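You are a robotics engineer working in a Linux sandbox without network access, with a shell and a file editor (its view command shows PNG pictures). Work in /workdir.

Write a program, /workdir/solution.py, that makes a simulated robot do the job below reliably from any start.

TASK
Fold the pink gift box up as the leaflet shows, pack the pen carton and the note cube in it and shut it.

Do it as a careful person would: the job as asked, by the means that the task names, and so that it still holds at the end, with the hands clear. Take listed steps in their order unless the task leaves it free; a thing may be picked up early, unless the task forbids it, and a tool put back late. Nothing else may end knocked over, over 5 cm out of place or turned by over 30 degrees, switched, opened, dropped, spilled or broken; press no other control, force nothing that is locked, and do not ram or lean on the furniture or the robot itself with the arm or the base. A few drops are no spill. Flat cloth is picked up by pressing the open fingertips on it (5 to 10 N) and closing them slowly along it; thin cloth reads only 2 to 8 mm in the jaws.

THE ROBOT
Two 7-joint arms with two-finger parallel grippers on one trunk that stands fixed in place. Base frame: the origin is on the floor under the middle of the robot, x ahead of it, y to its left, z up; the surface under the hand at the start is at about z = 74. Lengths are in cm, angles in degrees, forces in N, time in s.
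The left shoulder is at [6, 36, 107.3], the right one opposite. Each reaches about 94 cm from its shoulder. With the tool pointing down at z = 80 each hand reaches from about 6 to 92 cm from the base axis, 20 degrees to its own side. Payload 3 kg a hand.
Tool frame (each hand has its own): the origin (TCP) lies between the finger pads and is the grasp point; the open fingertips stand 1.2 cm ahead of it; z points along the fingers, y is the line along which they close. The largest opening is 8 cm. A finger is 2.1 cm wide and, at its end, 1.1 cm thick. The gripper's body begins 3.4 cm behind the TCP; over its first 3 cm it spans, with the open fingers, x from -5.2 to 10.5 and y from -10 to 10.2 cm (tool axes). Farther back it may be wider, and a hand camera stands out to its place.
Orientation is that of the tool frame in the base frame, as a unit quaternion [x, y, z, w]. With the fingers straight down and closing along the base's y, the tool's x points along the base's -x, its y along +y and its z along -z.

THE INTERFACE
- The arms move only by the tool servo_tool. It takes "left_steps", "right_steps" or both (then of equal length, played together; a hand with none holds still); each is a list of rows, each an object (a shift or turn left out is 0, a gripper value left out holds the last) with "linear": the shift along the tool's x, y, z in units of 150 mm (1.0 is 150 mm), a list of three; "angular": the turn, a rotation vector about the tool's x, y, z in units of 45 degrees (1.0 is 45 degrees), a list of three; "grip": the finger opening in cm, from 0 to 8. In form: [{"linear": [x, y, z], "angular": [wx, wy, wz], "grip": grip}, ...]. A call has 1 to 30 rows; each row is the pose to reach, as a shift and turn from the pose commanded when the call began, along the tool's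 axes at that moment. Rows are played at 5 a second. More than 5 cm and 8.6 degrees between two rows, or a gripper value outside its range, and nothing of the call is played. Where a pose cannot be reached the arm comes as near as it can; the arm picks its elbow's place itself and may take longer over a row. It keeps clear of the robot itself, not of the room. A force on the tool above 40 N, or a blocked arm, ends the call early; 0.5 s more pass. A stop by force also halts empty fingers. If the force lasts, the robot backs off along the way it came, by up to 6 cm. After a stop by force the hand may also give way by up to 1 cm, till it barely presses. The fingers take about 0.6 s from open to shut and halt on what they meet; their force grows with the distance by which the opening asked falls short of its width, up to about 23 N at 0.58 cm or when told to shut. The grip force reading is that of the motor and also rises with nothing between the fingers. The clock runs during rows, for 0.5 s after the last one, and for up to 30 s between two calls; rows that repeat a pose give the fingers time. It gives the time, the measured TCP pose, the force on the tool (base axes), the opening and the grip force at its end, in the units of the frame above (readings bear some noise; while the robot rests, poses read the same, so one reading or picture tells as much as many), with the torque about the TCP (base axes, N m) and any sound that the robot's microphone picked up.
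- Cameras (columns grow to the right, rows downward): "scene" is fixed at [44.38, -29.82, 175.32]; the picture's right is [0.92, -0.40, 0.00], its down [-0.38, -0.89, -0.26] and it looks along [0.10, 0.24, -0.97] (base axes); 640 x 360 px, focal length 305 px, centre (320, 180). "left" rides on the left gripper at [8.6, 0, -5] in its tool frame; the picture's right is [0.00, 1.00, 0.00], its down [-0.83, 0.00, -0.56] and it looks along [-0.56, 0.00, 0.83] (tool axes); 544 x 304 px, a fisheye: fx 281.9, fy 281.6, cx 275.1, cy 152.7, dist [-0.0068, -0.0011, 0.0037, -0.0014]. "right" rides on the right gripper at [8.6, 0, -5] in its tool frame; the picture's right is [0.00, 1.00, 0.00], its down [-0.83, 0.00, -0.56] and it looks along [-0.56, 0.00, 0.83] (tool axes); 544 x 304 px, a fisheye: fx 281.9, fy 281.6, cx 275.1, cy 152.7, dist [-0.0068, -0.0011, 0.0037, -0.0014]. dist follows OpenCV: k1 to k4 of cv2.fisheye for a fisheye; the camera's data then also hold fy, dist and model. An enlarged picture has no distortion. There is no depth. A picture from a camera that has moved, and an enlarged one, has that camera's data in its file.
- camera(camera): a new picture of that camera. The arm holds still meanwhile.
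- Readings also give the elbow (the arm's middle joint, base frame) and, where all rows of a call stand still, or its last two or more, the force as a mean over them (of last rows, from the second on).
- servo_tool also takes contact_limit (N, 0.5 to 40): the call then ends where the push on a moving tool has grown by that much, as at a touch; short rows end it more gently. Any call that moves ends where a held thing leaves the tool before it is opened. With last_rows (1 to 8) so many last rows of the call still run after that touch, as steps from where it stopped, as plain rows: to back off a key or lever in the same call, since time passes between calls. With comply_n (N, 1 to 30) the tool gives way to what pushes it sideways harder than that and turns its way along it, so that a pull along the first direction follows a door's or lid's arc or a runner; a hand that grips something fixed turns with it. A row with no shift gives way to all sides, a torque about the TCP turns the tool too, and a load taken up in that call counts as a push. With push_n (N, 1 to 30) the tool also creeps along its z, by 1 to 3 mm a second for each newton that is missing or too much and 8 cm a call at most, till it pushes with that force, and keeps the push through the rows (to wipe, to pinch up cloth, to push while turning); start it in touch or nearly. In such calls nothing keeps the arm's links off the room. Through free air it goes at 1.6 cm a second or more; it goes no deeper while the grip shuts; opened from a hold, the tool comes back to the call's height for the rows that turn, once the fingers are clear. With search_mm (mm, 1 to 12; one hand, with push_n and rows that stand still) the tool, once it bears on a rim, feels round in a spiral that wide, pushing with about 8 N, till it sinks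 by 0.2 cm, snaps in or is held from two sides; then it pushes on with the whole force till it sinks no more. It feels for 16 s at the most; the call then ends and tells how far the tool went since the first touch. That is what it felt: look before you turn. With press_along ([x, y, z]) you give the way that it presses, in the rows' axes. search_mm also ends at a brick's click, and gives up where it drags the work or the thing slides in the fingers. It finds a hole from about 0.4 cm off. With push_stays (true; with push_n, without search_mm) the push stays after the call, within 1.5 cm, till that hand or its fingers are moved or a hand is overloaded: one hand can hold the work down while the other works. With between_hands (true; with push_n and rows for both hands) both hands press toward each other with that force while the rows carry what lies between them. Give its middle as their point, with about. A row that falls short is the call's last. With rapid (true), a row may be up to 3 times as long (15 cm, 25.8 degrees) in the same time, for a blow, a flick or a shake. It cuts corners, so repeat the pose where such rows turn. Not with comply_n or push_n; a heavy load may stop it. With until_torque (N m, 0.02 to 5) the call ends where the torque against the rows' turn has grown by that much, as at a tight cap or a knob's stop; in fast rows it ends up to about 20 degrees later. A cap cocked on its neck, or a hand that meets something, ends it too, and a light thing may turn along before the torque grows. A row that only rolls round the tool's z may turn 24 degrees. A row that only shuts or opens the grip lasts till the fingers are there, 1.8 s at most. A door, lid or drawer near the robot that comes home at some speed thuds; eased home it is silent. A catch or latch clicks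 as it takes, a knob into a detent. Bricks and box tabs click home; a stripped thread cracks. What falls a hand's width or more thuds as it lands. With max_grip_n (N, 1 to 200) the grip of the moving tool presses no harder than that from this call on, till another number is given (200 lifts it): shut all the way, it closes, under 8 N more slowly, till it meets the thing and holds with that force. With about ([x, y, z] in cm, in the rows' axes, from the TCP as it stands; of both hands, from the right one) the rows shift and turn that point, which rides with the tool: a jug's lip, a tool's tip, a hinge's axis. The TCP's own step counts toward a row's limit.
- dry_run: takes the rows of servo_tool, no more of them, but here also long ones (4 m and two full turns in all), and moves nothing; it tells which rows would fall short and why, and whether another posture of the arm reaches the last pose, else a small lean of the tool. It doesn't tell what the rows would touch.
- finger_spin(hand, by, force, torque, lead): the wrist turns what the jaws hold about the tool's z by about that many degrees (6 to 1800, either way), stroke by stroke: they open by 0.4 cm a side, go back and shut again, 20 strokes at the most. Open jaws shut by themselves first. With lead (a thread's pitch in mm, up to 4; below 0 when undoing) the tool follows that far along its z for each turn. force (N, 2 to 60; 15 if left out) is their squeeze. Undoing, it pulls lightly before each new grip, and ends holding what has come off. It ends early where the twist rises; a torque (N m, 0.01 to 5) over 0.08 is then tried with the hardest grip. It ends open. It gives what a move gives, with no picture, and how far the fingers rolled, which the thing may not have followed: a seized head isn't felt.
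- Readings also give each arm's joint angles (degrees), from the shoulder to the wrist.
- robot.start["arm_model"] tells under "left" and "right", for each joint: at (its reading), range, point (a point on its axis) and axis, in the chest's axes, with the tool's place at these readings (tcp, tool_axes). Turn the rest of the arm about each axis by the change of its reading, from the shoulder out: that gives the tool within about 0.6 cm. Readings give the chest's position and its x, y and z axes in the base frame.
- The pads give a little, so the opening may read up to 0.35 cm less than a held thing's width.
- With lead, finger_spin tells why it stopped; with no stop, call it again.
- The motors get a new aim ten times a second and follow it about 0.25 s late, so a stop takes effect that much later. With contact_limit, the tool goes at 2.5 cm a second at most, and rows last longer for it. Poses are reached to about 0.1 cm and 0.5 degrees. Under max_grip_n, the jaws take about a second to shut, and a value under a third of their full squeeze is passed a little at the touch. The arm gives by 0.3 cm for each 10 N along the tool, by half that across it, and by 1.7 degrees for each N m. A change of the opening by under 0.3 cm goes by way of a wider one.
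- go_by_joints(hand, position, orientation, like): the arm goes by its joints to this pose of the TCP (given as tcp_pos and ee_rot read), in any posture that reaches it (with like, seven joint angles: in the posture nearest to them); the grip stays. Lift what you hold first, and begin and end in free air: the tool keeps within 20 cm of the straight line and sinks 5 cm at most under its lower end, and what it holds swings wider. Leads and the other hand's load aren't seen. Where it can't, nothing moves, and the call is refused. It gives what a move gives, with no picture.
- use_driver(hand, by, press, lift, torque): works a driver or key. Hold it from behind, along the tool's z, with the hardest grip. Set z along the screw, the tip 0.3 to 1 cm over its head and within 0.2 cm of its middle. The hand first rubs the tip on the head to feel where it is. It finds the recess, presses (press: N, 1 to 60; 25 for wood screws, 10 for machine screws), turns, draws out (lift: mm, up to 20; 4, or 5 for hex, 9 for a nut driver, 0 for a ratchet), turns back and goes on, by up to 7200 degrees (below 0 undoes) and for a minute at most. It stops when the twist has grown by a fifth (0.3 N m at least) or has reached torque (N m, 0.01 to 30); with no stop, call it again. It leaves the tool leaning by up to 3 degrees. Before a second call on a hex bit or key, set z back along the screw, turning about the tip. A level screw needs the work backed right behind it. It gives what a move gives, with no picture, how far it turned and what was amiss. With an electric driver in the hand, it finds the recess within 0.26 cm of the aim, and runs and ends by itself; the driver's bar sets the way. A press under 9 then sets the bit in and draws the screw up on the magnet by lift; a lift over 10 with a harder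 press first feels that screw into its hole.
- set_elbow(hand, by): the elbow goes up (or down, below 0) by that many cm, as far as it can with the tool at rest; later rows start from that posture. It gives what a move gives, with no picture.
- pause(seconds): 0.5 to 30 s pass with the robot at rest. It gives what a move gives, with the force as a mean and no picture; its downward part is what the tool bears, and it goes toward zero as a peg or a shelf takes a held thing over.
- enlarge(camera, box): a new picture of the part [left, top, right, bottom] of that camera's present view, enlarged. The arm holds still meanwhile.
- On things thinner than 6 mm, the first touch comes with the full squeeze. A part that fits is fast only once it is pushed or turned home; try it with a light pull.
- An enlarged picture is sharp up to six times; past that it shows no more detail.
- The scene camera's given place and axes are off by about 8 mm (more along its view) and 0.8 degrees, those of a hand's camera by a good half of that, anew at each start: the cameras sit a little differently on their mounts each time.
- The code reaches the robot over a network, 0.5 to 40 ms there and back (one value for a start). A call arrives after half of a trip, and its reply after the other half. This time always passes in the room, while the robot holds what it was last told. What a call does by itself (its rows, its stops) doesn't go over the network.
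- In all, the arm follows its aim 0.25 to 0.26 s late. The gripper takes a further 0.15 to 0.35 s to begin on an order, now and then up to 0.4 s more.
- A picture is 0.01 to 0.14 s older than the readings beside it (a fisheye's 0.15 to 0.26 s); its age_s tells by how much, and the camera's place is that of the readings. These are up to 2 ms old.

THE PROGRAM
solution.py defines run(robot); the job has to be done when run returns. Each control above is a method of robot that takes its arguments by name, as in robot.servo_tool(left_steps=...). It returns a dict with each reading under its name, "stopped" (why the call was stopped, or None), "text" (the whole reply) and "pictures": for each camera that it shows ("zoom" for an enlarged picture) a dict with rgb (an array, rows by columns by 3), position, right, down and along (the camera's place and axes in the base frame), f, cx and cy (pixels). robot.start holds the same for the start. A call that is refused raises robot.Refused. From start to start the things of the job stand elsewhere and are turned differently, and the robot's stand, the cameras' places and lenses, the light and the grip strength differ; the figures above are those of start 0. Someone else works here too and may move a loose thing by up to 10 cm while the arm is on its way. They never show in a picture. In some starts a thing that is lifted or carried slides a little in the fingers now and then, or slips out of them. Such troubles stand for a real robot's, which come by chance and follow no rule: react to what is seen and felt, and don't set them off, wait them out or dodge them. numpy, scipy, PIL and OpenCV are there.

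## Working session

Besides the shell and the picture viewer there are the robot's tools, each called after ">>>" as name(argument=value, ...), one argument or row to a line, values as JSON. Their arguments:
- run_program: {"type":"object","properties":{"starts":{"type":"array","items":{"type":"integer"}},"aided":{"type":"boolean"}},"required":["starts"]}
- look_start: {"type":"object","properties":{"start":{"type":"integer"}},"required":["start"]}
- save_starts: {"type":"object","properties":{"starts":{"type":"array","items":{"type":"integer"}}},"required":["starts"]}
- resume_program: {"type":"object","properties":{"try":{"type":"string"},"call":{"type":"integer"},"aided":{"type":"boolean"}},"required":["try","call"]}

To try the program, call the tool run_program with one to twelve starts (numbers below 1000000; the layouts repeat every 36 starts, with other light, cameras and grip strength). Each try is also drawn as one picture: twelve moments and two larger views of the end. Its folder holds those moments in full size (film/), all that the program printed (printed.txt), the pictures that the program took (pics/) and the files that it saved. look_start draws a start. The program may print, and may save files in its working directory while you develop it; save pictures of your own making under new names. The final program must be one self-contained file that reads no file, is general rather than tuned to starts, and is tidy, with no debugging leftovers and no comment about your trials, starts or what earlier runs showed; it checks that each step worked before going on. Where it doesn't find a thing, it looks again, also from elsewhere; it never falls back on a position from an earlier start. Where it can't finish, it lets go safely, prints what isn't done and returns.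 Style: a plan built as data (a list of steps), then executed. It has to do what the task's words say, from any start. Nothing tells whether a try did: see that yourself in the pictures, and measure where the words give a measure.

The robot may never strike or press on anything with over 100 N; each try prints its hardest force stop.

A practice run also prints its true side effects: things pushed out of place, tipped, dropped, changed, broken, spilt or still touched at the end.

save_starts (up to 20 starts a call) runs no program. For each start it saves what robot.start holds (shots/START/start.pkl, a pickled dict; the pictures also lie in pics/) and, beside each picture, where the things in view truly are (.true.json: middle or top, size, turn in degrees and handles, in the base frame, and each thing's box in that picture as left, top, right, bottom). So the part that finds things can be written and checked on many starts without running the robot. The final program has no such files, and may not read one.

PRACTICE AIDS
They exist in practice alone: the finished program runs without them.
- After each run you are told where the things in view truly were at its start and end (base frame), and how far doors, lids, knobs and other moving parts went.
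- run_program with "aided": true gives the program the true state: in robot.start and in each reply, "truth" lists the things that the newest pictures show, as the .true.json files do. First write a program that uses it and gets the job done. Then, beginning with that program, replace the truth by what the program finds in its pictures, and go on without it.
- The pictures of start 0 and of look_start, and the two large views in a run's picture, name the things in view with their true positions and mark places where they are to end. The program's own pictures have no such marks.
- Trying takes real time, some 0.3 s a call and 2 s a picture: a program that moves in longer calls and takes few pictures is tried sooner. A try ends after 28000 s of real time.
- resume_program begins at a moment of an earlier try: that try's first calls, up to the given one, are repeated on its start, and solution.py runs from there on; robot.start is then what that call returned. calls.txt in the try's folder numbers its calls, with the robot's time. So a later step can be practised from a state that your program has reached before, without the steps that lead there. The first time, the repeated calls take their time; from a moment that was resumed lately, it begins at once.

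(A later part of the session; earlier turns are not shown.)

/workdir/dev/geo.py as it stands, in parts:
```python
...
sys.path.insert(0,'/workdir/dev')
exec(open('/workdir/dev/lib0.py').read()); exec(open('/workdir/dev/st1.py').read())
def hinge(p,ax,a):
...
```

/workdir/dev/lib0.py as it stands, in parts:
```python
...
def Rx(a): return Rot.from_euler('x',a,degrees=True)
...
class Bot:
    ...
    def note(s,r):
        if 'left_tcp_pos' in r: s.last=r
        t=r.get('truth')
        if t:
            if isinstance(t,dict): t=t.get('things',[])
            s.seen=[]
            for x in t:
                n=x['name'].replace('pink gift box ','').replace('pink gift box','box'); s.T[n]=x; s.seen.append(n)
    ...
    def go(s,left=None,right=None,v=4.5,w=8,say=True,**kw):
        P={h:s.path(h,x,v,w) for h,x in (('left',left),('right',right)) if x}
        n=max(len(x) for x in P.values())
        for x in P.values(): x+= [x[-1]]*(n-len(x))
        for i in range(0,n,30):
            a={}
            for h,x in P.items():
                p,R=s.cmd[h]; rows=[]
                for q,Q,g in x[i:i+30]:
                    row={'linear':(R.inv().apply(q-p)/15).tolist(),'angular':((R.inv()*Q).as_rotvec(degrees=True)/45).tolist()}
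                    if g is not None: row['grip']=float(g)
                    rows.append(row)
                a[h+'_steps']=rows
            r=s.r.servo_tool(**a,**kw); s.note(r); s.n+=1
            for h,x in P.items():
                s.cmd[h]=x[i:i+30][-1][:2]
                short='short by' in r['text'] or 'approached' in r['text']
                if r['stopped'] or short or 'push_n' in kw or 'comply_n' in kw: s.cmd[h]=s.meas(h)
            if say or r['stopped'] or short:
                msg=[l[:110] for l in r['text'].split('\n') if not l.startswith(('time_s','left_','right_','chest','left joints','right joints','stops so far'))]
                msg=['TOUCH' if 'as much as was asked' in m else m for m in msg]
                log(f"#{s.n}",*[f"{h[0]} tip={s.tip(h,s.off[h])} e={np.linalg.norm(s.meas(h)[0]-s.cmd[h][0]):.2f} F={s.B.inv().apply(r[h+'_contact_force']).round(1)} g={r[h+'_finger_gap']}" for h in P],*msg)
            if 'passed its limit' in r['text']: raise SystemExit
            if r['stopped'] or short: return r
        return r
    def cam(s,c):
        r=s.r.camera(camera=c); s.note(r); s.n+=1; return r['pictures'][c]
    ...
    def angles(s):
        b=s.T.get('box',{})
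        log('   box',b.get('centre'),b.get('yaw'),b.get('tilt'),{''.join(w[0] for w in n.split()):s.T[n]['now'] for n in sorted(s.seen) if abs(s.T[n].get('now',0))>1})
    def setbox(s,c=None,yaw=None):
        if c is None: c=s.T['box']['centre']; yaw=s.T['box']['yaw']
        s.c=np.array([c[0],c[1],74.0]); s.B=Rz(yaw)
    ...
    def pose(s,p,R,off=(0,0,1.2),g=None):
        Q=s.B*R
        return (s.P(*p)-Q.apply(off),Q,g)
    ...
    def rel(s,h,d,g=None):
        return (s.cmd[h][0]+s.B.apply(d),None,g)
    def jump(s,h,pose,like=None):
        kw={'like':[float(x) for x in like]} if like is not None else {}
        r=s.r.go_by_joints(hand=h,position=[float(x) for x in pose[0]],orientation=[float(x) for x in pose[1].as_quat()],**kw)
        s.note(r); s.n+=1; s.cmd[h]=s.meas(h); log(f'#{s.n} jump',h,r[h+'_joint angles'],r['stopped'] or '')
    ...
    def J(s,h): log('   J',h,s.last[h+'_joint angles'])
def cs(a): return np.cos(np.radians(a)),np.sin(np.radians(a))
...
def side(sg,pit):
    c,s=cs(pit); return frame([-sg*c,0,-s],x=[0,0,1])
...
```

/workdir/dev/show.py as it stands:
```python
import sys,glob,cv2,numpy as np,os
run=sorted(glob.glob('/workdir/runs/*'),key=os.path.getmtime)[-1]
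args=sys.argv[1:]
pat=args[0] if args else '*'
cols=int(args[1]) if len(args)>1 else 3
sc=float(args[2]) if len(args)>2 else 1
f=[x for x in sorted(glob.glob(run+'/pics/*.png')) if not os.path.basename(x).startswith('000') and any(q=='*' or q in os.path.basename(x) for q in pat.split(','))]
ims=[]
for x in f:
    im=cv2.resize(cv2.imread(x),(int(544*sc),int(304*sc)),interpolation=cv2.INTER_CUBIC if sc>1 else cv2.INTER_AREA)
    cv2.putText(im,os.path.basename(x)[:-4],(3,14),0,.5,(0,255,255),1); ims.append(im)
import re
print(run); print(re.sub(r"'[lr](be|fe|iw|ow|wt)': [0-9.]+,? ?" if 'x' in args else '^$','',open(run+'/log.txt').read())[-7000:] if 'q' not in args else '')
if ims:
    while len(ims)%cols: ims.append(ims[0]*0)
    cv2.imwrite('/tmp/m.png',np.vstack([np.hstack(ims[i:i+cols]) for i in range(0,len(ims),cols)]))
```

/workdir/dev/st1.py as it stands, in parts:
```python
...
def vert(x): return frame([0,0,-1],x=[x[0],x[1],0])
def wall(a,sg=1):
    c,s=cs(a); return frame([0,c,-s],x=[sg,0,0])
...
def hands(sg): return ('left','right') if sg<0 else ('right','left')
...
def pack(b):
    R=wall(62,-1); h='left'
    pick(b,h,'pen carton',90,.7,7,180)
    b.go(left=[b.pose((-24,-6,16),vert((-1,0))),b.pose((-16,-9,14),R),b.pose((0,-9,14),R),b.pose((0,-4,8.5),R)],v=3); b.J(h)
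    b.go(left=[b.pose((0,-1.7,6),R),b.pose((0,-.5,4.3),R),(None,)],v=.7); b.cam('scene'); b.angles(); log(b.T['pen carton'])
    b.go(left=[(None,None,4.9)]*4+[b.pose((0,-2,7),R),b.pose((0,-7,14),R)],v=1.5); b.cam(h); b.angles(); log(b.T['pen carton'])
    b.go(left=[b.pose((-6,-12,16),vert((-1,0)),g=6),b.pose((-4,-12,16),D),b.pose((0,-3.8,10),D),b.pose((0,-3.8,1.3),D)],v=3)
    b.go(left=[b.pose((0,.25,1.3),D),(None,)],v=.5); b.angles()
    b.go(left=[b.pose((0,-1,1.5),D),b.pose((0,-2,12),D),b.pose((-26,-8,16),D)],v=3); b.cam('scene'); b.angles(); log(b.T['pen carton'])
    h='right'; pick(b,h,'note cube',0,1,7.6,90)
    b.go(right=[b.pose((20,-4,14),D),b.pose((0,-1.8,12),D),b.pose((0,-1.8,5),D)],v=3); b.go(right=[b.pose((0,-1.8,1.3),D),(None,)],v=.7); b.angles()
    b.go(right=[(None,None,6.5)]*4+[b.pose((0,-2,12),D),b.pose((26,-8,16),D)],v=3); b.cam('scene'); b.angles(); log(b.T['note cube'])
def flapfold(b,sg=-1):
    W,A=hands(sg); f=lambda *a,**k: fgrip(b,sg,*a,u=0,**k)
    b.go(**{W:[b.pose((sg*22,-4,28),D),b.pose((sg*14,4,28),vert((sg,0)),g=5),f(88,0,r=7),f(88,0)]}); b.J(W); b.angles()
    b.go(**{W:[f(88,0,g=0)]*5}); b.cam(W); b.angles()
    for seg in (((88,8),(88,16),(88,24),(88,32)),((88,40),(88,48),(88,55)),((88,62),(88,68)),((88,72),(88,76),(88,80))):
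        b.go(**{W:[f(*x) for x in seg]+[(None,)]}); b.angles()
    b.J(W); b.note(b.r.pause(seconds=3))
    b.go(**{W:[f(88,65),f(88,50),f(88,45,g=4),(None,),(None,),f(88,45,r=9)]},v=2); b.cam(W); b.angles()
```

>>> resume_program(
  try="039_start8",
  call=131,
  aided=true,
)

```text
start 8: the program ran to its end; ended at 383 s after 24 calls; force stops 1, the hardest at 54 N; side effects: gift pens is still touched; picture: runs/040_start8/film.png
truly, at the start (base frame, cm): pink gift box middle [44.5, 6.1, 74.1], turned -93.0 degrees; pen carton middle [66.5, 27.7, 74.8], turned -132.0 degrees; pink gift box inside top [44.9, 6.1, 74.3], turned -93.0 degrees; note cube middle [40.2, -30.6, 75.2], turned 105.0 degrees; pink gift box right back ear middle [52.4, -6.4, 74.1], turned to 0.0 degrees (shut 90.0, open 0.0); pink gift box right inner wall middle [43.6, -12.6, 74.1], turned to 0.0 degrees (shut 90.0, open 0.0); pink gift box right lid wing middle [61.3, -5.5, 74.1], turned to 0.0 degrees (shut 90.0, open 0.0); pink gift box right wall top middle [43.7, -9.6, 74.1], turned to 0.0 degrees (shut 90.0, open 0.0); pink gift box right outer wall middle [43.9, -6.5, 74.1], turned to -0.0 degrees (shut 90.0, open 0.0); pink gift box left inner wall middle [45.5, 24.8, 74.1], turned to 0.0 degrees (shut 90.0, open 0.0); pink gift box left back ear middle [53.6, 17.8, 74.1], turned to 0.0 degrees (shut 90.0, open 0.0); pink gift box left wall top middle [45.3, 21.8, 74.1], turned to 0.0 degrees (shut 90.0, open 0.0); pink gift box back wall middle [53.2, 5.7, 74.1], turned to -0.0 degrees (shut 90.0, open 0.0); pink gift box left lid wing middle [62.3, 15.9, 74.1], turned to 0.0 degrees (shut 90.0, open 0.0); pink gift box left outer wall middle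 [45.2, 18.7, 74.1], turned to -0.0 degrees (shut 90.0, open 0.0); pink gift box lid middle [61.7, 5.3, 74.1], turned to -0.0 degrees (shut 90.0, open 0.0)
truly, at the end (base frame, cm): pink gift box middle [43.3, 10.0, 74.1], turned -91.0 degrees; pen carton middle [40.5, 13.7, 78.2], turned -92.0 degrees; pink gift box inside top [43.7, 10.0, 74.3], turned -91.0 degrees; note cube middle [40.2, -30.6, 75.2], turned 105.0 degrees; pink gift box front wall middle [37.3, 10.1, 76.9], turned to 88.1 degrees (shut 90.0, open 0.0); pink gift box right front ear middle [39.8, 0.5, 76.9], turned to 89.5 degrees (shut 90.0, open 0.0); pink gift box right wall top middle [43.1, 0.5, 79.7], turned to 77.9 degrees (shut 90.0, open 0.0); pink gift box right inner wall middle [43.1, 0.9, 77.1], turned to 101.2 degrees (shut 90.0, open 0.0); pink gift box back wall middle [49.3, 9.9, 76.9], turned to 87.1 degrees (shut 90.0, open 0.0); pink gift box right outer wall middle [43.1, 0.2, 76.9], turned to 89.6 degrees (shut 90.0, open 0.0); pink gift box left front ear middle [40.0, 19.6, 76.9], turned to 89.5 degrees (shut 90.0, open 0.0); pink gift box left wall top middle [43.4, 19.5, 79.6], turned to 95.1 degrees (shut 90.0, open 0.0); pink gift box left inner wall middle [43.4, 19.2, 76.9], turned to 85.2 degrees (shut 90.0, open 0.0); pink gift box lid middle [49.8, 9.9, 85.4], turned to -0.6 degrees (shut 90.0, open 0.0); pink gift box left outer wall middle [43.4, 19.9, 76.9], turned to 89.5 degrees (shut 90.0, open 0.0); pink gift box right lid wing middle [47.7, 1.5, 85.6], turned to 96.8 degrees (shut 90.0, open 0.0)
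truly, parts that move: pink gift box right back ear turns from 90 (shut) to 0 (open) degrees: 0 at the start, 0 to 89.5 on the way, 89.5 at the end; pink gift box right inner wall turns from 90 (shut) to 0 (open) degrees: 0 at the start, 0 to 101.2 on the way, 101.2 at the end; pink gift box right lid wing turns from 90 (shut) to 0 (open) degrees: 0 at the start, 0 to 102.9 on the way, 96.8 at the end; pink gift box right wall top turns from 90 (shut) to 0 (open) degrees: 0 at the start, 0 to 78.4 on the way, 77.9 at the end; pink gift box right outer wall turns from 90 (shut) to 0 (open) degrees: -0 at the start, -0 to 89.6 on the way, 89.6 at the end; pink gift box left inner wall turns from 90 (shut) to 0 (open) degrees: 0 at the start, 0 to 98.4 on the way, 85.2 at the end; pink gift box left back ear turns from 90 (shut) to 0 (open) degrees: 0 at the start, 0 to 89.5 on the way, 89.5 at the end; pink gift box left wall top turns from 90 (shut) to 0 (open) degrees: 0 at the start, 0 to 95.1 on the way, 95.1 at the end
```

```bash
cd /workdir && python3 dev/show.py '*' 3 .8 x
```

```text
/workdir/runs/040_start8
#3 l tip=[-12.85  11.92  11.4 ] e=0.17 F=[ 0.2 -0.1  0.2] g=5.46
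   J left [-65.9, 48.0, 65.3, 134.9, 22.9, 32.1, 61.7]
   box [43.3, 9.9, 74.1] -91.0 0 {'bw': 91.2, 'fw': 88.1, 'rlw': 98.6, }
#5 l tip=[-12.88   8.38  11.48] e=0.11 F=[ 0.2  1.8 -0.2] g=5.47
   box [43.3, 9.9, 74.2] -91.0 1 {'bw': 91.3, 'fw': 88.5, 'llw': 8.6, 'l': 4.4, 'rlw': 98.2, }
#6 l tip=[-11.84   6.26  11.78] e=0.24 F=[-2.9  0.9 -0.6] g=5.46
   box [43.3, 9.8, 74.5] -91.0 3 {'bw': 91.4, 'fw': 90.8, 'llw': 39.5, 'l': 3.9, 'rlw': 96.8, }
#7 l tip=[-9.31  5.6  13.01] e=0.12 F=[-2.8 -0.2 -1.2] g=5.46
   box [43.4, 9.8, 74.5] -92.0 4 {'bw': 91.4, 'fw': 91.4, 'llw': 89.3, 'l': -1.7, }
#8 l tip=[-6.99  6.06 13.02] e=0.13 F=[-0.6 -0.6  0.5] g=5.48
   box [43.4, 9.7, 74.1] -92.0 0 {'bw': 90.4, 'fw': 88.2, 'llw': 124.4, 'l': -3.7, }
#9 l tip=[-7.03  6.19 13.01] e=0.17 F=[-2.   0.8  3.4] g=0.47
   box [43.4, 9.8, 74.1] -91.0 0 {'bw': 87.0, 'fw': 88.1, 'llw': 172.0, 'l': 3.2, }
   box [43.4, 9.8, 74.2] -91.0 0 {'bw': 87.0, 'fw': 88.1, 'llw': 172.0, 'l': 2.9, }
0.47
#10 l tip=[-16.04   4.96  16.11] e=0.12 F=[ 0.2 -0.2 -0.3] g=5.03
   box [43.4, 9.8, 74.2] -91.0 0 {'bw': 87.1, 'fw': 88.1, 'llw': 97.2, }
#12 l tip=[-25.95   3.97  20.  ] e=0.06 F=[-0.3 -1.1  0.5] g=5.03 r tip=[ 24.05 -12.19  15.63] e=0.42 F=[-0.2 -0.8 -0.2] g=3.98
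   box [43.4, 9.8, 74.1] -91.0 0 {'llw': 97.2, 'rlw': 96.8, }
#15 l tip=[-18.39  22.77   0.62] e=0.12 F=[ 0.7 -0.3  0.1] g=4.04
#16 l tip=[-18.35  22.66  12.01] e=0.13 F=[-0.5  0.2 -1.2] g=4.04
weight [0.0, -1.2, -1.6]
#17 l tip=[-19.86  -7.48  14.78] e=0.00 F=[ 0.6 -0.2  0.3] g=4.04 left hand out of reach, approached as far as the arm can: row 13 (row 13: joint 4 at its end (1 is at the shou
   J left [-40.7, -73.4, 82.6, 173.7, 90.1, 62.7, -129.0]
#18 l tip=[-4.76 -3.18  8.13] e=0.00 F=[ 0.1  0.  -1.2] g=4.04 left hand out of reach, approached as far as the arm can: row 26 (row 26: the arm would meet the other arm; sh
   box [43.4, 9.8, 74.1] -91.0 0 {'bw': 87.1, 'fw': 88.1, 'llw': 97.2, 'rlw': 96.8, }
{'name': 'pen carton', 'centre': [40.2, 14.5, 82.3], 'size': [15.0, 4.2, 1.7], 'yaw': -91.0, 'tilt': 25, 'foot_top_z': [80.6, 84.0]}
#20 l tip=[-4.76 -3.18  8.13] e=0.00 F=[0.8 0.1 1.1] g=4.93 left hand out of reach, approached as far as the arm can: row 5 (row 5: the arm would meet the other arm; shor
   box [43.4, 9.8, 74.1] -91.0 0 {'bw': 87.1, 'fw': 88.1, 'llw': 97.2, }
{'name': 'pen carton', 'centre': [40.6, 14.1, 78.4], 'size': [15.0, 4.2, 1.7], 'yaw': -93.0, 'tilt': 26, 'foot_top_z': [74.3, 82.5]}
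#22 l tip=[ 0.53 -3.38  4.86] e=0.00 F=[1.  2.1 4.6] g=5.91 stopped in row 23 (left hand): the force on the tool passed its limit at 54 N (the readings are from after the
```

```bash
cd /workdir
sed -i "s/if 'passed its limit' in r\['text'\]: raise SystemExit/if 'passed its limit' in r['text'] or short: raise SystemExit/" dev/lib0.py
sed -n '140,146p' runs/040_start8/calls.txt
cat >> dev/st1.py <<'E'
HOME={'left':[10,20,0,125,0,40,10],'right':[-10,20,0,125,0,40,-10]}
def cup(b,sg,phi,th,a,c,u=0):
    H=np.array([6.3,5.63]); d=np.array([-cs(phi)[0],cs(phi)[1]]); n=np.array([d[1],-d[0]]); f=np.array([-cs(phi-th)[0],cs(phi-th)[1]]); m=np.array([f[1],-f[0]])
    C=H+11.45*d; Bk=C-a*d+.15*n; Fr=C+c*f+.15*m; y=Bk-Fr; t=np.degrees(np.arctan2(y[1],y[0])); M=(Bk+Fr)/2
    return b.pose((u,M[0],M[1]),wall(90-t,sg),g=np.linalg.norm(y))
def close(b,sg=-1):
    W,A=hands(sg); p=cup(b,sg,86,100,1.2,3.3); p=(p[0]+b.B.apply([0,.3,0]),p[1],p[2]+.6)
    b.go(**{W:[b.pose((0,0,27),wall(80,sg)),(p[0]+[0,0,6],p[1],p[2])]}); b.J(W)
    b.go(**{W:[(p[0]+[0,0,2],p[1]),(None,)]},v=1); b.angles()
    b.go(**{W:[p,(None,)]},v=.7); b.angles()
    for seg in (((84,100,1.3,3.3),(76,100,1.6,3.3),(68,100,1.9,3.3)),((60,100,2.2,3.3),(50,102,3,3.2),(40,104,4,3)),((33,106,4.7,2.9),(27,106,5.3,2.8)),((22,106,5.7,2.8),(17,102,6,2.8))):
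        b.go(**{W:[cup(b,sg,*x) for x in seg]+[(None,)]},v=1); b.angles()
    b.cam('scene')
    def press(phi,r=6.3): c,s=cs(phi); return b.pose((0,6.3-r*c-4,5.78+r*s),wall(90,sg),g=8)
    b.go(**{W:[press(16),(None,),(None,)]},v=1); b.angles()
    b.go(**{W:[press(-6)]},v=.3,contact_limit=8); b.angles()
    b.note(b.r.pause(seconds=10)); b.angles()
    b.go(**{W:[b.rel(W,(0,0,10))]},v=1); b.cam(W); b.angles()
    b.note(b.r.pause(seconds=10)); b.cam(W); b.angles()
E
python3 - <<'E'
s=open('/workdir/dev/st1.py').read()
s=s.replace("b.go(left=[b.pose((-24,-6,16),vert((-1,0))),b.pose((-16,-9,14),R),b.pose((0,-9,14),R),b.pose((0,-4,8.5),R)],v=3); b.J(h)","b.J(h); b.go(left=[b.pose((-24,-6,16),vert((-1,0))),b.pose((0,-7,13),vert((-1,0)))],v=3); b.J(h); b.go(left=[b.pose((0,-6,11),R),b.pose((0,-4,8.5),R)],v=3); b.J(h)")
open('/workdir/dev/st1.py','w').write(s)
E
cat dev/st1.py - <<'E' | dev/mk.sh
def run(robot):
    b=Bot(robot); b.setbox([43.4,9.8,0],-91); sg=-1; W,A=hands(sg)
    b.go(left=[b.pose((-28,2,20),side(-1,70)),b.pose((-30,4,22),D)]); b.jump('left',b.pose((-32,4,22),D),HOME['left'])
    p=b.B.inv().apply(b.cmd['right'][0]-b.c); R=b.B.inv()*b.cmd['right'][1]
    b.setbox([54,2,0],-90); b.go(right=[b.pose(p+[0,0,.2],R,off=(0,0,0))],v=1.5)
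    b.go(right=[b.rel('right',(0,0,0),g=4)]*4+[b.rel('right',(.5,-.3,7)),b.pose((6,-13,16),vert((1,0))),b.pose((30,-8,20),D)],v=3); b.jump('right',b.pose((32,0,22),D),HOME['right']); b.cam('scene'); b.angles(); b.setbox()
    pack(b); b.setbox()
    flapfold(b)
    close(b)
E
```

```text
140 345.1 s servo_tool
141 346.6 s pause
142 348.8 s servo_tool
143 348.8 s camera
144 354.4 s servo_tool
145 354.4 s camera
146 359.1 s servo_tool
```

>>> resume_program(
  try="040_start8",
  call=142,
  aided=true,
)

```text
start 8: the program ran to its end; ended at 386 s after 13 calls; force stops 1, the hardest at 40 N; side effects: desk set front is still touched; gift pens is still touched; picture: runs/041_start8/film.png
truly, at the start (base frame, cm): pink gift box middle [44.5, 6.1, 74.1], turned -93.0 degrees; pen carton middle [66.5, 27.7, 74.8], turned -132.0 degrees; pink gift box inside top [44.9, 6.1, 74.3], turned -93.0 degrees; note cube middle [40.2, -30.6, 75.2], turned 105.0 degrees; pink gift box right back ear middle [52.4, -6.4, 74.1], turned to 0.0 degrees (shut 90.0, open 0.0); pink gift box right inner wall middle [43.6, -12.6, 74.1], turned to 0.0 degrees (shut 90.0, open 0.0); pink gift box right lid wing middle [61.3, -5.5, 74.1], turned to 0.0 degrees (shut 90.0, open 0.0); pink gift box right wall top middle [43.7, -9.6, 74.1], turned to 0.0 degrees (shut 90.0, open 0.0); pink gift box right outer wall middle [43.9, -6.5, 74.1], turned to -0.0 degrees (shut 90.0, open 0.0); pink gift box left inner wall middle [45.5, 24.8, 74.1], turned to 0.0 degrees (shut 90.0, open 0.0); pink gift box left back ear middle [53.6, 17.8, 74.1], turned to 0.0 degrees (shut 90.0, open 0.0); pink gift box left wall top middle [45.3, 21.8, 74.1], turned to 0.0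 degrees (shut 90.0, open 0.0); pink gift box back wall middle [53.2, 5.7, 74.1], turned to -0.0 degrees (shut 90.0, open 0.0); pink gift box left lid wing middle [62.3, 15.9, 74.1], turned to 0.0 degrees (shut 90.0, open 0.0); pink gift box left outer wall middle [45.2, 18.7, 74.1], turned to -0.0 degrees (shut 90.0, open 0.0); pink gift box lid middle [61.7, 5.3, 74.1], turned to -0.0 degrees (shut 90.0, open 0.0)
truly, at the end (base frame, cm): pink gift box middle [54.0, 1.8, 74.1], turned -90.0 degrees; pen carton middle [52.7, 1.7, 79.5], turned -90.0 degrees; note cube middle [40.2, -30.6, 75.2], turned 105.0 degrees; pink gift box front wall middle [48.2, 1.8, 76.9], turned to 91.4 degrees (shut 90.0, open 0.0); pink gift box back wall middle [60.0, 1.8, 76.9], turned to 87.1 degrees (shut 90.0, open 0.0); pink gift box lid middle [60.5, 1.8, 85.4], turned to -0.8 degrees (shut 90.0, open 0.0); pink gift box right wall top middle [54.0, -7.7, 79.7], turned to 77.7 degrees (shut 90.0, open 0.0); pink gift box left wall top middle [54.0, 11.3, 79.7], turned to 81.2 degrees (shut 90.0, open 0.0); pink gift box right inner wall middle [54.0, -7.3, 77.1], turned to 101.3 degrees (shut 90.0, open 0.0); pink gift box left inner wall middle [54.0, 10.9, 77.1], turned to 98.0 degrees (shut 90.0, open 0.0); pink gift box right front ear middle [50.7, -7.7, 76.7], turned to 89.5 degrees (shut 90.0, open 0.0); pink gift box left front ear middle [50.8, 11.3, 76.7], turned to 89.5 degrees (shut 90.0, open 0.0); pink gift box right outer wall middle [54.0, -8.1, 76.9], turned to 89.6 degrees (shut 90.0, open 0.0); pink gift box left outer wall middle [54.0, 11.6, 76.9], turned to 89.5 degrees (shut 90.0, open 0.0); pink gift box left back ear middle [57.4, 11.3, 76.9], turned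 to 89.5 degrees (shut 90.0, open 0.0); pink gift box right lid wing middle [58.5, -6.7, 85.7], turned to 96.8 degrees (shut 90.0, open 0.0)
truly, parts that move: pink gift box right back ear turns from 90 (shut) to 0 (open) degrees: 0 at the start, 0 to 0 on the way, 0 at the end; pink gift box right inner wall turns from 90 (shut) to 0 (open) degrees: 0 at the start, 0 to 101.3 on the way, 101.3 at the end; pink gift box right lid wing turns from 90 (shut) to 0 (open) degrees: 0 at the start, 0 to 102.9 on the way, 96.8 at the end; pink gift box right wall top turns from 90 (shut) to 0 (open) degrees: 0 at the start, 0 to 78.4 on the way, 77.7 at the end; pink gift box right outer wall turns from 90 (shut) to 0 (open) degrees: -0 at the start, -0 to 89.6 on the way, 89.6 at the end; pink gift box left inner wall turns from 90 (shut) to 0 (open) degrees: 0 at the start, 0 to 98.4 on the way, 98 at the end; pink gift box left back ear turns from 90 (shut) to 0 (open) degrees: 0 at the start, 0 to 89.5 on the way, 89.5 at the end; pink gift box left wall top turns from 90 (shut) to 0 (open) degrees: 0 at the start, 0 to 81.2 on the way, 81.2 at the end
```

```bash
cd /workdir && python3 dev/show.py '*' 3 .8 x
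```

```text
/workdir/runs/041_start8
#1 l tip=[-29.96   3.99  21.93] e=0.08 F=[ 0.5 -1.   0.5] g=5.03
#2 jump left [-8.2, -12.8, 0.4, 149.1, 0.2, 43.6, -9.2] 
#3 r tip=[ 0.73 -6.25  2.63] e=0.33 F=[-1.3 -1.2  6. ] g=0.26
#4 r tip=[29.97 -8.2  19.64] e=0.41 F=[-0.7 -0.1  0.6] g=3.97
#5 jump right [-4.5, -2.9, 11.6, 138.0, 1.1, 44.9, 6.3] 
   box [53.7, 1.9, 74.1] -90.0 0 {'rlw': 96.8, }
#8 l tip=[-25.87  12.81   0.82] e=0.14 F=[-0.2  0.1  0.6] g=4.08
#9 l tip=[-25.8   12.79  11.92] e=0.08 F=[ 0.7 -0.5 -0.3] g=4.08
weight [0.0, -0.8, 0.0]
   J left [-4.7, 26.9, 12.9, 113.7, -8.9, 40.6, -118.0]
#10 l tip=[-0.   -6.91 13.07] e=0.12 F=[-0.1 -0.4  0.5] g=4.08
   J left [16.4, 15.7, 23.0, 130.7, -10.2, 35.6, -42.7]
#11 l tip=[-0.11 -3.84  8.38] e=0.23 F=[-0.3  0.2 -0.6] g=4.08
   J left [40.8, 22.0, -5.5, 131.2, -74.5, 14.6, 17.6]
#12 l tip=[ 0.16 -0.98  5.49] e=0.00 F=[-0.4 -1.4  3.1] g=4.08 stopped in row 9 (left hand): the force on the tool passed its limit at 40 N (the readings are from after the 
```

```bash
cd /workdir
python3 - <<'E'
s=open('/workdir/dev/st1.py').read()
s=s.replace("R=wall(62,-1); h='left'","R=wall(74,-1); h='left'")
s=s.replace("b.go(left=[b.pose((0,-6,11),R),b.pose((0,-4,8.5),R)],v=3); b.J(h)","b.go(left=[b.pose((0,-3,11),R),b.pose((0,-.5,7.5),R)],v=3); b.J(h)")
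s=s.replace("b.go(left=[b.pose((0,-1.7,6),R),b.pose((0,-.5,4.3),R),(None,)],v=.7)","b.go(left=[b.pose((0,.3,6),R),b.pose((0,.3,3),R),(None,)],v=.7,contact_limit=6)")
s=s.replace("[b.pose((0,-2,7),R),b.pose((0,-7,14),R)]","[b.pose((0,-.3,6.5),R),b.pose((0,-7,14),R)]")
s=s.replace("""b.go(**{W:[b.pose((sg*22,-4,28),D),b.pose((sg*14,4,28),vert((sg,0)),g=5),f(88,0,r=7),f(88,0)]}); b.J(W); b.angles()
    b.go(**{W:[f(88,0,g=0)]*5}); b.cam(W); b.angles()
    for seg in (((88,8),(88,16),(88,24),(88,32)),""","""b.jump(W,b.pose((sg*22,4,28),D),HOME[W]); b.go(**{W:[b.pose((sg*14,8,28),vert((sg,0)),g=7),f(57,-12,r=8,g=7),f(57,-12,r=1.4)]}); b.J(W); b.angles()
    b.go(**{W:[f(57,-12,r=1.4,g=0)]*6}); b.cam(W); b.angles()
    for seg in (((62,-4),(68,4),(74,12),(80,20),(85,28),(88,34)),""")
open('/workdir/dev/st1.py','w').write(s)
E
cat dev/st1.py - <<'E' | dev/mk.sh
def run(robot):
    b=Bot(robot); b.setbox([43.4,9.8,0],-91); sg=-1; W,A=hands(sg); S=side(sg,35)
    def back(a,g=None,u=6.9,dv=0):
        H=np.array([0,6.3,5.63]); return b.pose(H+Rx(-a).apply(np.array([sg*u,6.3+dv,13])-H),Rx(-a)*S,g=g)
    b.go(left=[back(a) for a in range(5,56,5)]+[(None,)]*3); b.J(W); b.angles()
    b.go(left=[back(a) for a in (48,41,34)]+[back(34,5,dv=-1.3)]*4+[back(34,u=17,dv=-1.3)],v=2); b.cam('left'); b.angles()
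    b.go(left=[b.pose((-28,6,20),side(-1,70)),b.pose((-30,4,22),D)]); b.jump('left',b.pose((-32,4,22),D),HOME['left'])
    p=b.B.inv().apply(b.cmd['right'][0]-b.c); R=b.B.inv()*b.cmd['right'][1]
    b.setbox([54,2,0],-90); b.go(right=[b.pose(p+[0,0,.2],R,off=(0,0,0))],v=1.5)
    b.go(right=[b.rel('right',(0,0,0),g=4)]*4+[b.rel('right',(.5,-.3,7)),b.pose((6,-13,16),vert((1,0))),b.pose((30,-8,20),D)],v=3); b.jump('right',b.pose((32,0,22),D),HOME['right']); b.cam('scene'); b.angles(); b.setbox()
    pack(b); b.setbox()
    flapfold(b)
    close(b)
E
```

```text
(no output)
```

>>> resume_program(
  try="040_start8",
  call=141,
  aided=true,
)

```text
start 8: the program ran to its end; ended at 480 s after 57 calls; force stops 0; side effects: none; picture: runs/042_start8/film.png
truly, at the start (base frame, cm): pink gift box middle [44.5, 6.1, 74.1], turned -93.0 degrees; pen carton middle [66.5, 27.7, 74.8], turned -132.0 degrees; pink gift box inside top [44.9, 6.1, 74.3], turned -93.0 degrees; note cube middle [40.2, -30.6, 75.2], turned 105.0 degrees; pink gift box right back ear middle [52.4, -6.4, 74.1], turned to 0.0 degrees (shut 90.0, open 0.0); pink gift box right inner wall middle [43.6, -12.6, 74.1], turned to 0.0 degrees (shut 90.0, open 0.0); pink gift box right lid wing middle [61.3, -5.5, 74.1], turned to 0.0 degrees (shut 90.0, open 0.0); pink gift box right wall top middle [43.7, -9.6, 74.1], turned to 0.0 degrees (shut 90.0, open 0.0); pink gift box right outer wall middle [43.9, -6.5, 74.1], turned to -0.0 degrees (shut 90.0, open 0.0); pink gift box left inner wall middle [45.5, 24.8, 74.1], turned to 0.0 degrees (shut 90.0, open 0.0); pink gift box left back ear middle [53.6, 17.8, 74.1], turned to 0.0 degrees (shut 90.0, open 0.0); pink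 gift box left wall top middle [45.3, 21.8, 74.1], turned to 0.0 degrees (shut 90.0, open 0.0); pink gift box back wall middle [53.2, 5.7, 74.1], turned to -0.0 degrees (shut 90.0, open 0.0); pink gift box left lid wing middle [62.3, 15.9, 74.1], turned to 0.0 degrees (shut 90.0, open 0.0); pink gift box left outer wall middle [45.2, 18.7, 74.1], turned to -0.0 degrees (shut 90.0, open 0.0); pink gift box lid middle [61.7, 5.3, 74.1], turned to -0.0 degrees (shut 90.0, open 0.0)
truly, at the end (base frame, cm): pink gift box middle [65.7, 2.6, 74.1], turned -89.0 degrees; pen carton middle [67.5, 2.7, 75.1], turned -90.0 degrees; pink gift box inside top [66.1, 2.6, 74.3], turned -89.0 degrees; note cube middle [62.5, 2.6, 75.5], turned 91.0 degrees; pink gift box front wall middle [59.7, 2.5, 76.9], turned to 87.9 degrees (shut 90.0, open 0.0); pink gift box left front ear middle [62.2, 12.1, 76.9], turned to 89.5 degrees (shut 90.0, open 0.0); pink gift box tuck flap middle [70.9, 2.7, 93.4], turned to 6.5 degrees (shut 90.0, open 0.0); pink gift box right wall top middle [65.9, -6.9, 79.7], turned to 80.4 degrees (shut 90.0, open 0.0); pink gift box left wall top middle [65.6, 12.1, 79.7], turned to 81.2 degrees (shut 90.0, open 0.0); pink gift box right lid wing middle [69.8, -5.8, 85.4], turned to 96.8 degrees (shut 90.0, open 0.0); pink gift box left lid wing middle [69.6, 10.9, 85.4], turned to 101.7 degrees (shut 90.0, open 0.0); pink gift box lid middle [71.7, 2.7, 85.4], turned to 7.8 degrees (shut 90.0, open 0.0); pink gift box right inner wall middle [65.9, -6.5, 77.1], turned to 98.7 degrees (shut 90.0, open 0.0); pink gift box left inner wall middle [65.6, 11.7, 77.1], turned to 97.9 degrees (shut 90.0, open 0.0); pink gift box right outer wall middle [65.9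, -7.3, 76.9], turned to 89.5 degrees (shut 90.0, open 0.0); pink gift box left outer wall middle [65.6, 12.4, 76.9], turned to 89.5 degrees (shut 90.0, open 0.0)
truly, parts that move: pink gift box right back ear turns from 90 (shut) to 0 (open) degrees: 0 at the start, 0 to 89.5 on the way, 89.5 at the end; pink gift box right inner wall turns from 90 (shut) to 0 (open) degrees: 0 at the start, 0 to 101.2 on the way, 98.7 at the end; pink gift box right lid wing turns from 90 (shut) to 0 (open) degrees: 0 at the start, 0 to 102.9 on the way, 96.8 at the end; pink gift box right wall top turns from 90 (shut) to 0 (open) degrees: 0 at the start, 0 to 80.5 on the way, 80.4 at the end; pink gift box right outer wall turns from 90 (shut) to 0 (open) degrees: -0 at the start, -0 to 89.6 on the way, 89.5 at the end; pink gift box left inner wall turns from 90 (shut) to 0 (open) degrees: 0 at the start, 0 to 98.4 on the way, 97.9 at the end; pink gift box left back ear turns from 90 (shut) to 0 (open) degrees: 0 at the start, 0 to 89.5 on the way, 89.5 at the end; pink gift box left wall top turns from 90 (shut) to 0 (open) degrees: 0 at the start, 0 to 81.2 on the way, 81.2 at the end
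```

```bash
cd /workdir && python3 dev/show.py '*' 3 .8 x
```

```text
/workdir/runs/042_start8
#1 l tip=[-7.03 12.47 10.04] e=0.27 F=[-5.3  3.7  4.3] g=0.46
   J left [-41.2, 56.1, 48.3, 107.6, 22.8, 69.8, 108.8]
   box [43.4, 9.7, 74.1] -91.0 0 {'bw': 83.5, 'fw': 88.1, 'llw': 172.0, 'l': -47.7, }
#2 l tip=[-16.92   9.32  12.54] e=0.12 F=[1.7 0.6 0.4] g=4.94
   box [43.4, 9.7, 74.2] -91.0 0 {'bw': 84.4, 'fw': 88.1, 'llw': 101.9, 'l': -22.1, 'rlw': 96.8, }
#4 l tip=[-29.84   3.94  21.99] e=0.18 F=[-0.2  0.3 -0.3] g=4.94
#5 jump left [-6.2, -12.9, -1.7, 149.2, -0.1, 43.5, -8.9] 
#6 r tip=[ 0.61 -6.2   2.61] e=0.34 F=[-2.4 -2.5  7.4] g=0.29
#7 r tip=[30.04 -8.04 19.7 ] e=0.31 F=[-0.1 -0.3  0.7] g=3.98
#8 jump right [-2.6, -3.0, 9.6, 138.1, 0.9, 44.9, 6.2] 
   box [53.8, 2.1, 74.1] -90.0 0 {'rlw': 96.8, }
#11 l tip=[-25.77  12.55   0.53] e=0.28 F=[ 0.4 -0.3  0. ] g=4.05
#12 l tip=[-25.98  12.61  11.81] e=0.42 F=[ 0.5  0.4 -1.3] g=4.05
weight [-0.4, 0.0, -0.5]
   J left [-2.0, 26.6, 9.8, 114.1, -7.3, 40.1, -119.3]
#13 l tip=[-0.02 -6.98 12.77] e=0.23 F=[-0.4 -0.4 -1.2] g=4.05
   J left [19.4, 15.6, 19.8, 130.9, -9.2, 35.3, -43.7]
#14 l tip=[-0.01 -0.43  7.13] e=0.37 F=[ 0.   0.8 -0.4] g=4.05
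   J left [29.6, 26.6, 4.4, 126.5, -38.1, 17.5, -21.2]
#15 l tip=[-0.07  0.37  3.73] e=0.00 F=[0.4 0.4 0.4] g=4.05 TOUCH
   box [53.8, 2.1, 74.1] -90.0 0 {'bw': 84.4, 'fw': 88.1, 'llw': 101.8, 'l': -22.0, 'rlw': 96.8, }
{'name': 'pen carton', 'centre': [54.1, 2.1, 78.0], 'size': [15.0, 4.2, 1.7], 'yaw': -90.0, 'tilt': 16, 'foot_top_z': [76.6, 79.5]}
#17 l tip=[-0.16 -7.1  13.91] e=0.21 F=[ 0.3  0.1 -0.5] g=4.94
   box [53.8, 2.1, 74.1] -90.0 0 {'bw': 84.4, 'fw': 88.1, 'llw': 101.8, 'l': -22.0, 'rlw': 96.8, }
{'name': 'pen carton', 'centre': [54.3, 2.1, 75.1], 'size': [15.0, 4.2, 1.7], 'yaw': -90.0, 'tilt': 0, 'foot_top_z': [74.3, 76.0]}
#19 l tip=[ 0.09 -3.8   1.52] e=0.23 F=[-1.2  0.4  4.3] g=5.95
#20 l tip=[-0.09  0.15  1.26] e=0.14 F=[ 1.  -0.6  2.7] g=5.95 heard: click, click
   box [56.3, 2.2, 74.1] -89.0 0 {'bw': 84.4, 'fw': 88.1, 'l': -21.9, }
#21 l tip=[-26.13  -8.18  16.  ] e=0.22 F=[ 0.4 -0.2  0.5] g=5.95
   box [56.2, 2.1, 74.1] -89.0 0 {'fw': 88.1, 'llw': 101.8, 'rlw': 96.8, }
{'name': 'pen carton', 'centre': [57.0, 2.2, 75.1], 'size': [15.0, 4.2, 1.7], 'yaw': -90.0, 'tilt': 0, 'foot_top_z': [74.3, 76.0]}
#24 r tip=[ 32.68 -13.46   1.06] e=0.15 F=[ 0.8 -0.2 -0.6] g=5.03
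#25 r tip=[ 32.64 -13.77  11.99] e=0.18 F=[0.3 0.3 0. ] g=5.03
weight [-0.8, -0.3, 0.0]
#26 r tip=[-0.12 -1.55  5.49] e=0.56 F=[1.3 0.5 7.5] g=5.06
#27 r tip=[-0.13 -1.69  1.91] e=0.63 F=[ 0.7 -4.2 11.2] g=5.05
   box [54.7, 2.2, 74.1] -90.0 0 {'bw': 84.3, 'fw': 87.9, 'l': -22.2, }
#28 r tip=[25.97 -8.06 16.1 ] e=0.12 F=[-0.6  0.6  0. ] g=6.51
   box [54.7, 2.2, 74.1] -90.0 0 {'fw': 87.9, 'llw': 101.7, 'rlw': 96.8, }
{'name': 'note cube', 'centre': [51.6, 2.2, 75.5], 'size': [5.1, 5.1, 2.4], 'yaw': 91.0, 'tilt': 0, 'foot_top_z': [74.3, 76.7]}
#30 jump left [8.1, 1.3, 4.6, 122.9, -0.2, 56.1, 12.7] 
#31 l tip=[ 0.14 12.94 16.73] e=0.19 F=[-1.  -0.6  0.5] g=6.96
   J left [20.0, 44.1, 10.6, 74.3, -1.9, 72.3, -61.0]
   box [54.7, 2.2, 74.1] -90.0 0 {'bw': 84.3, 'llw': 101.7, 'l': -22.2, 'rlw': 96.8, }
#32 l tip=[ 0.16 12.9  16.74] e=0.21 F=[ 1.  -0.8  2.7] g=0.25
   box [55.0, 2.2, 74.3] -90.0 1 {'bw': 84.3, 'llw': 101.7, 'l': -22.8, 'rlw': 96.8, 'tf': 17.6}
#34 l tip=[ 0.06  5.74 18.21] e=0.15 F=[0.4 0.1 0.2] g=0.25
   box [57.6, 2.4, 74.3] -90.0 2 {'bw': 84.3, 'fw': 87.9, 'llw': 101.7, 'l': 17.5, 'rlw': 96.8, 'tf': 20.2}
#35 l tip=[ 0.06  5.45 17.88] e=0.13 F=[-0.  -1.3  1.1] g=0.25
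   box [61.4, 2.4, 75.0] -90.0 8 {'bw': 84.3, 'fw': 87.9, 'llw': 101.7, 'l': 28.3, 'rlw': 96.8, 'tf': 24.4}
#36 l tip=[ 0.03  5.23 17.55] e=0.10 F=[ 1.5 -1.  -0.6] g=0.25
   box [63.8, 2.4, 75.6] -90.0 14 {'bw': 84.6, 'fw': 87.9, 'llw': 101.7, 'l': 32.5, 'rlw': 96.8, 'tf': 26.4}
#37 l tip=[ 0.01  5.13 17.38] e=0.16 F=[ 0.2 -0.3  1.2] g=0.25
   box [67.0, 2.6, 76.7] -89.0 26 {'bw': 84.7, 'fw': 87.9, 'llw': 101.7, 'l': 33.6, 'rlw': 96.8, 'tf': 25.3}
   J left [70.6, 26.6, -29.2, 127.1, -126.0, 51.3, 75.1]
#38 l tip=[-0.08  0.07 23.47] e=0.08 F=[-0.6  0.6  0. ] g=4.06
   box [65.7, 2.6, 74.1] -89.0 0 {'bw': 85.9, 'fw': 87.9, 'llw': 101.7, 'l': 7.8, 'rlw': 96.8, 'tf': 6.5}
#40 l tip=[ 0.19  4.29 22.21] e=0.20 F=[ 0.   0.4 -0.1] g=4.06
   J left [48.3, 24.9, -19.5, 99.0, 13.9, 65.4, -66.8]
#41 l tip=[ 0.13  4.33 18.19] e=0.15 F=[-0.7  0.5  0.7] g=4.06
   box [65.7, 2.6, 74.1] -89.0 0 {'bw': 85.9, 'fw': 87.9, 'llw': 101.7, 'l': 7.8, 'rlw': 96.8, 'tf': 6.5}
#42 l tip=[ 0.12  4.25 16.16] e=0.13 F=[-0.3 -0.7 -0.8] g=4.06
   box [65.7, 2.6, 74.1] -89.0 0 {'bw': 85.9, 'fw': 87.9, 'llw': 101.7, 'l': 7.8, 'rlw': 96.8, 'tf': 6.5}
#43 l tip=[ 0.09  0.96 14.6 ] e=0.10 F=[ 0.2 -0.8  0.5] g=3.65
   box [65.7, 2.6, 74.1] -89.0 0 {'bw': 85.9, 'fw': 87.9, 'llw': 101.7, 'l': 7.8, 'rlw': 96.8, 'tf': 6.5}
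#44 l tip=[ 0.09 -1.45 10.42] e=0.18 F=[0.6 0.6 0.1] g=4.64
   box [65.7, 2.6, 74.1] -89.0 0 {'bw': 85.9, 'fw': 87.9, 'llw': 101.7, 'l': 7.8, 'rlw': 96.8, 'tf': 6.5}
#45 l tip=[-0.05 -1.68  8.37] e=0.17 F=[-0.1  0.1  0.5] g=5.47
   box [65.7, 2.6, 74.1] -89.0 0 {'bw': 85.9, 'fw': 87.9, 'llw': 101.7, 'l': 7.8, 'rlw': 96.8, }
#46 l tip=[-0.01 -1.78  6.71] e=0.18 F=[-0.5 -0.3 -0.2] g=6.25
   box [65.7, 2.6, 74.1] -89.0 0 {'bw': 85.9, 'fw': 87.9, 'llw': 101.7, 'l': 7.8, 'rlw': 96.8, }
#48 l tip=[ 0.09 -3.63  7.56] e=0.15 F=[-0.  -0.5  1.1] g=8.0
   box [65.7, 2.6, 74.1] -89.0 0 {'bw': 85.9, 'fw': 87.9, 'llw': 101.7, 'l': 7.8, 'rlw': 96.8, }
#49 l tip=[-0.01 -3.88  5.12] e=0.08 F=[-0.  -0.7  0.4] g=8.0
   box [65.7, 2.6, 74.1] -89.0 0 {'bw': 85.9, 'fw': 87.9, 'llw': 101.7, 'l': 7.8, 'rlw': 96.8, }
   box [65.7, 2.6, 74.1] -89.0 0 {'bw': 85.9, 'fw': 87.9, 'llw': 101.7, 'l': 7.8, 'rlw': 96.8, }
#50 l tip=[ 0.06 -3.92 15.16] e=0.08 F=[-0.1 -1.   0.1] g=8.0
   box [65.7, 2.6, 74.1] -89.0 0 {'fw': 87.9, 'llw': 101.7, 'l': 7.8, 'rlw': 96.8, 'tf': 6.5}
   box [65.7, 2.6, 74.1] -89.0 0 {'fw': 87.9, 'llw': 101.7, 'l': 7.8, 'rlw': 96.8, 'tf': 6.5}
```

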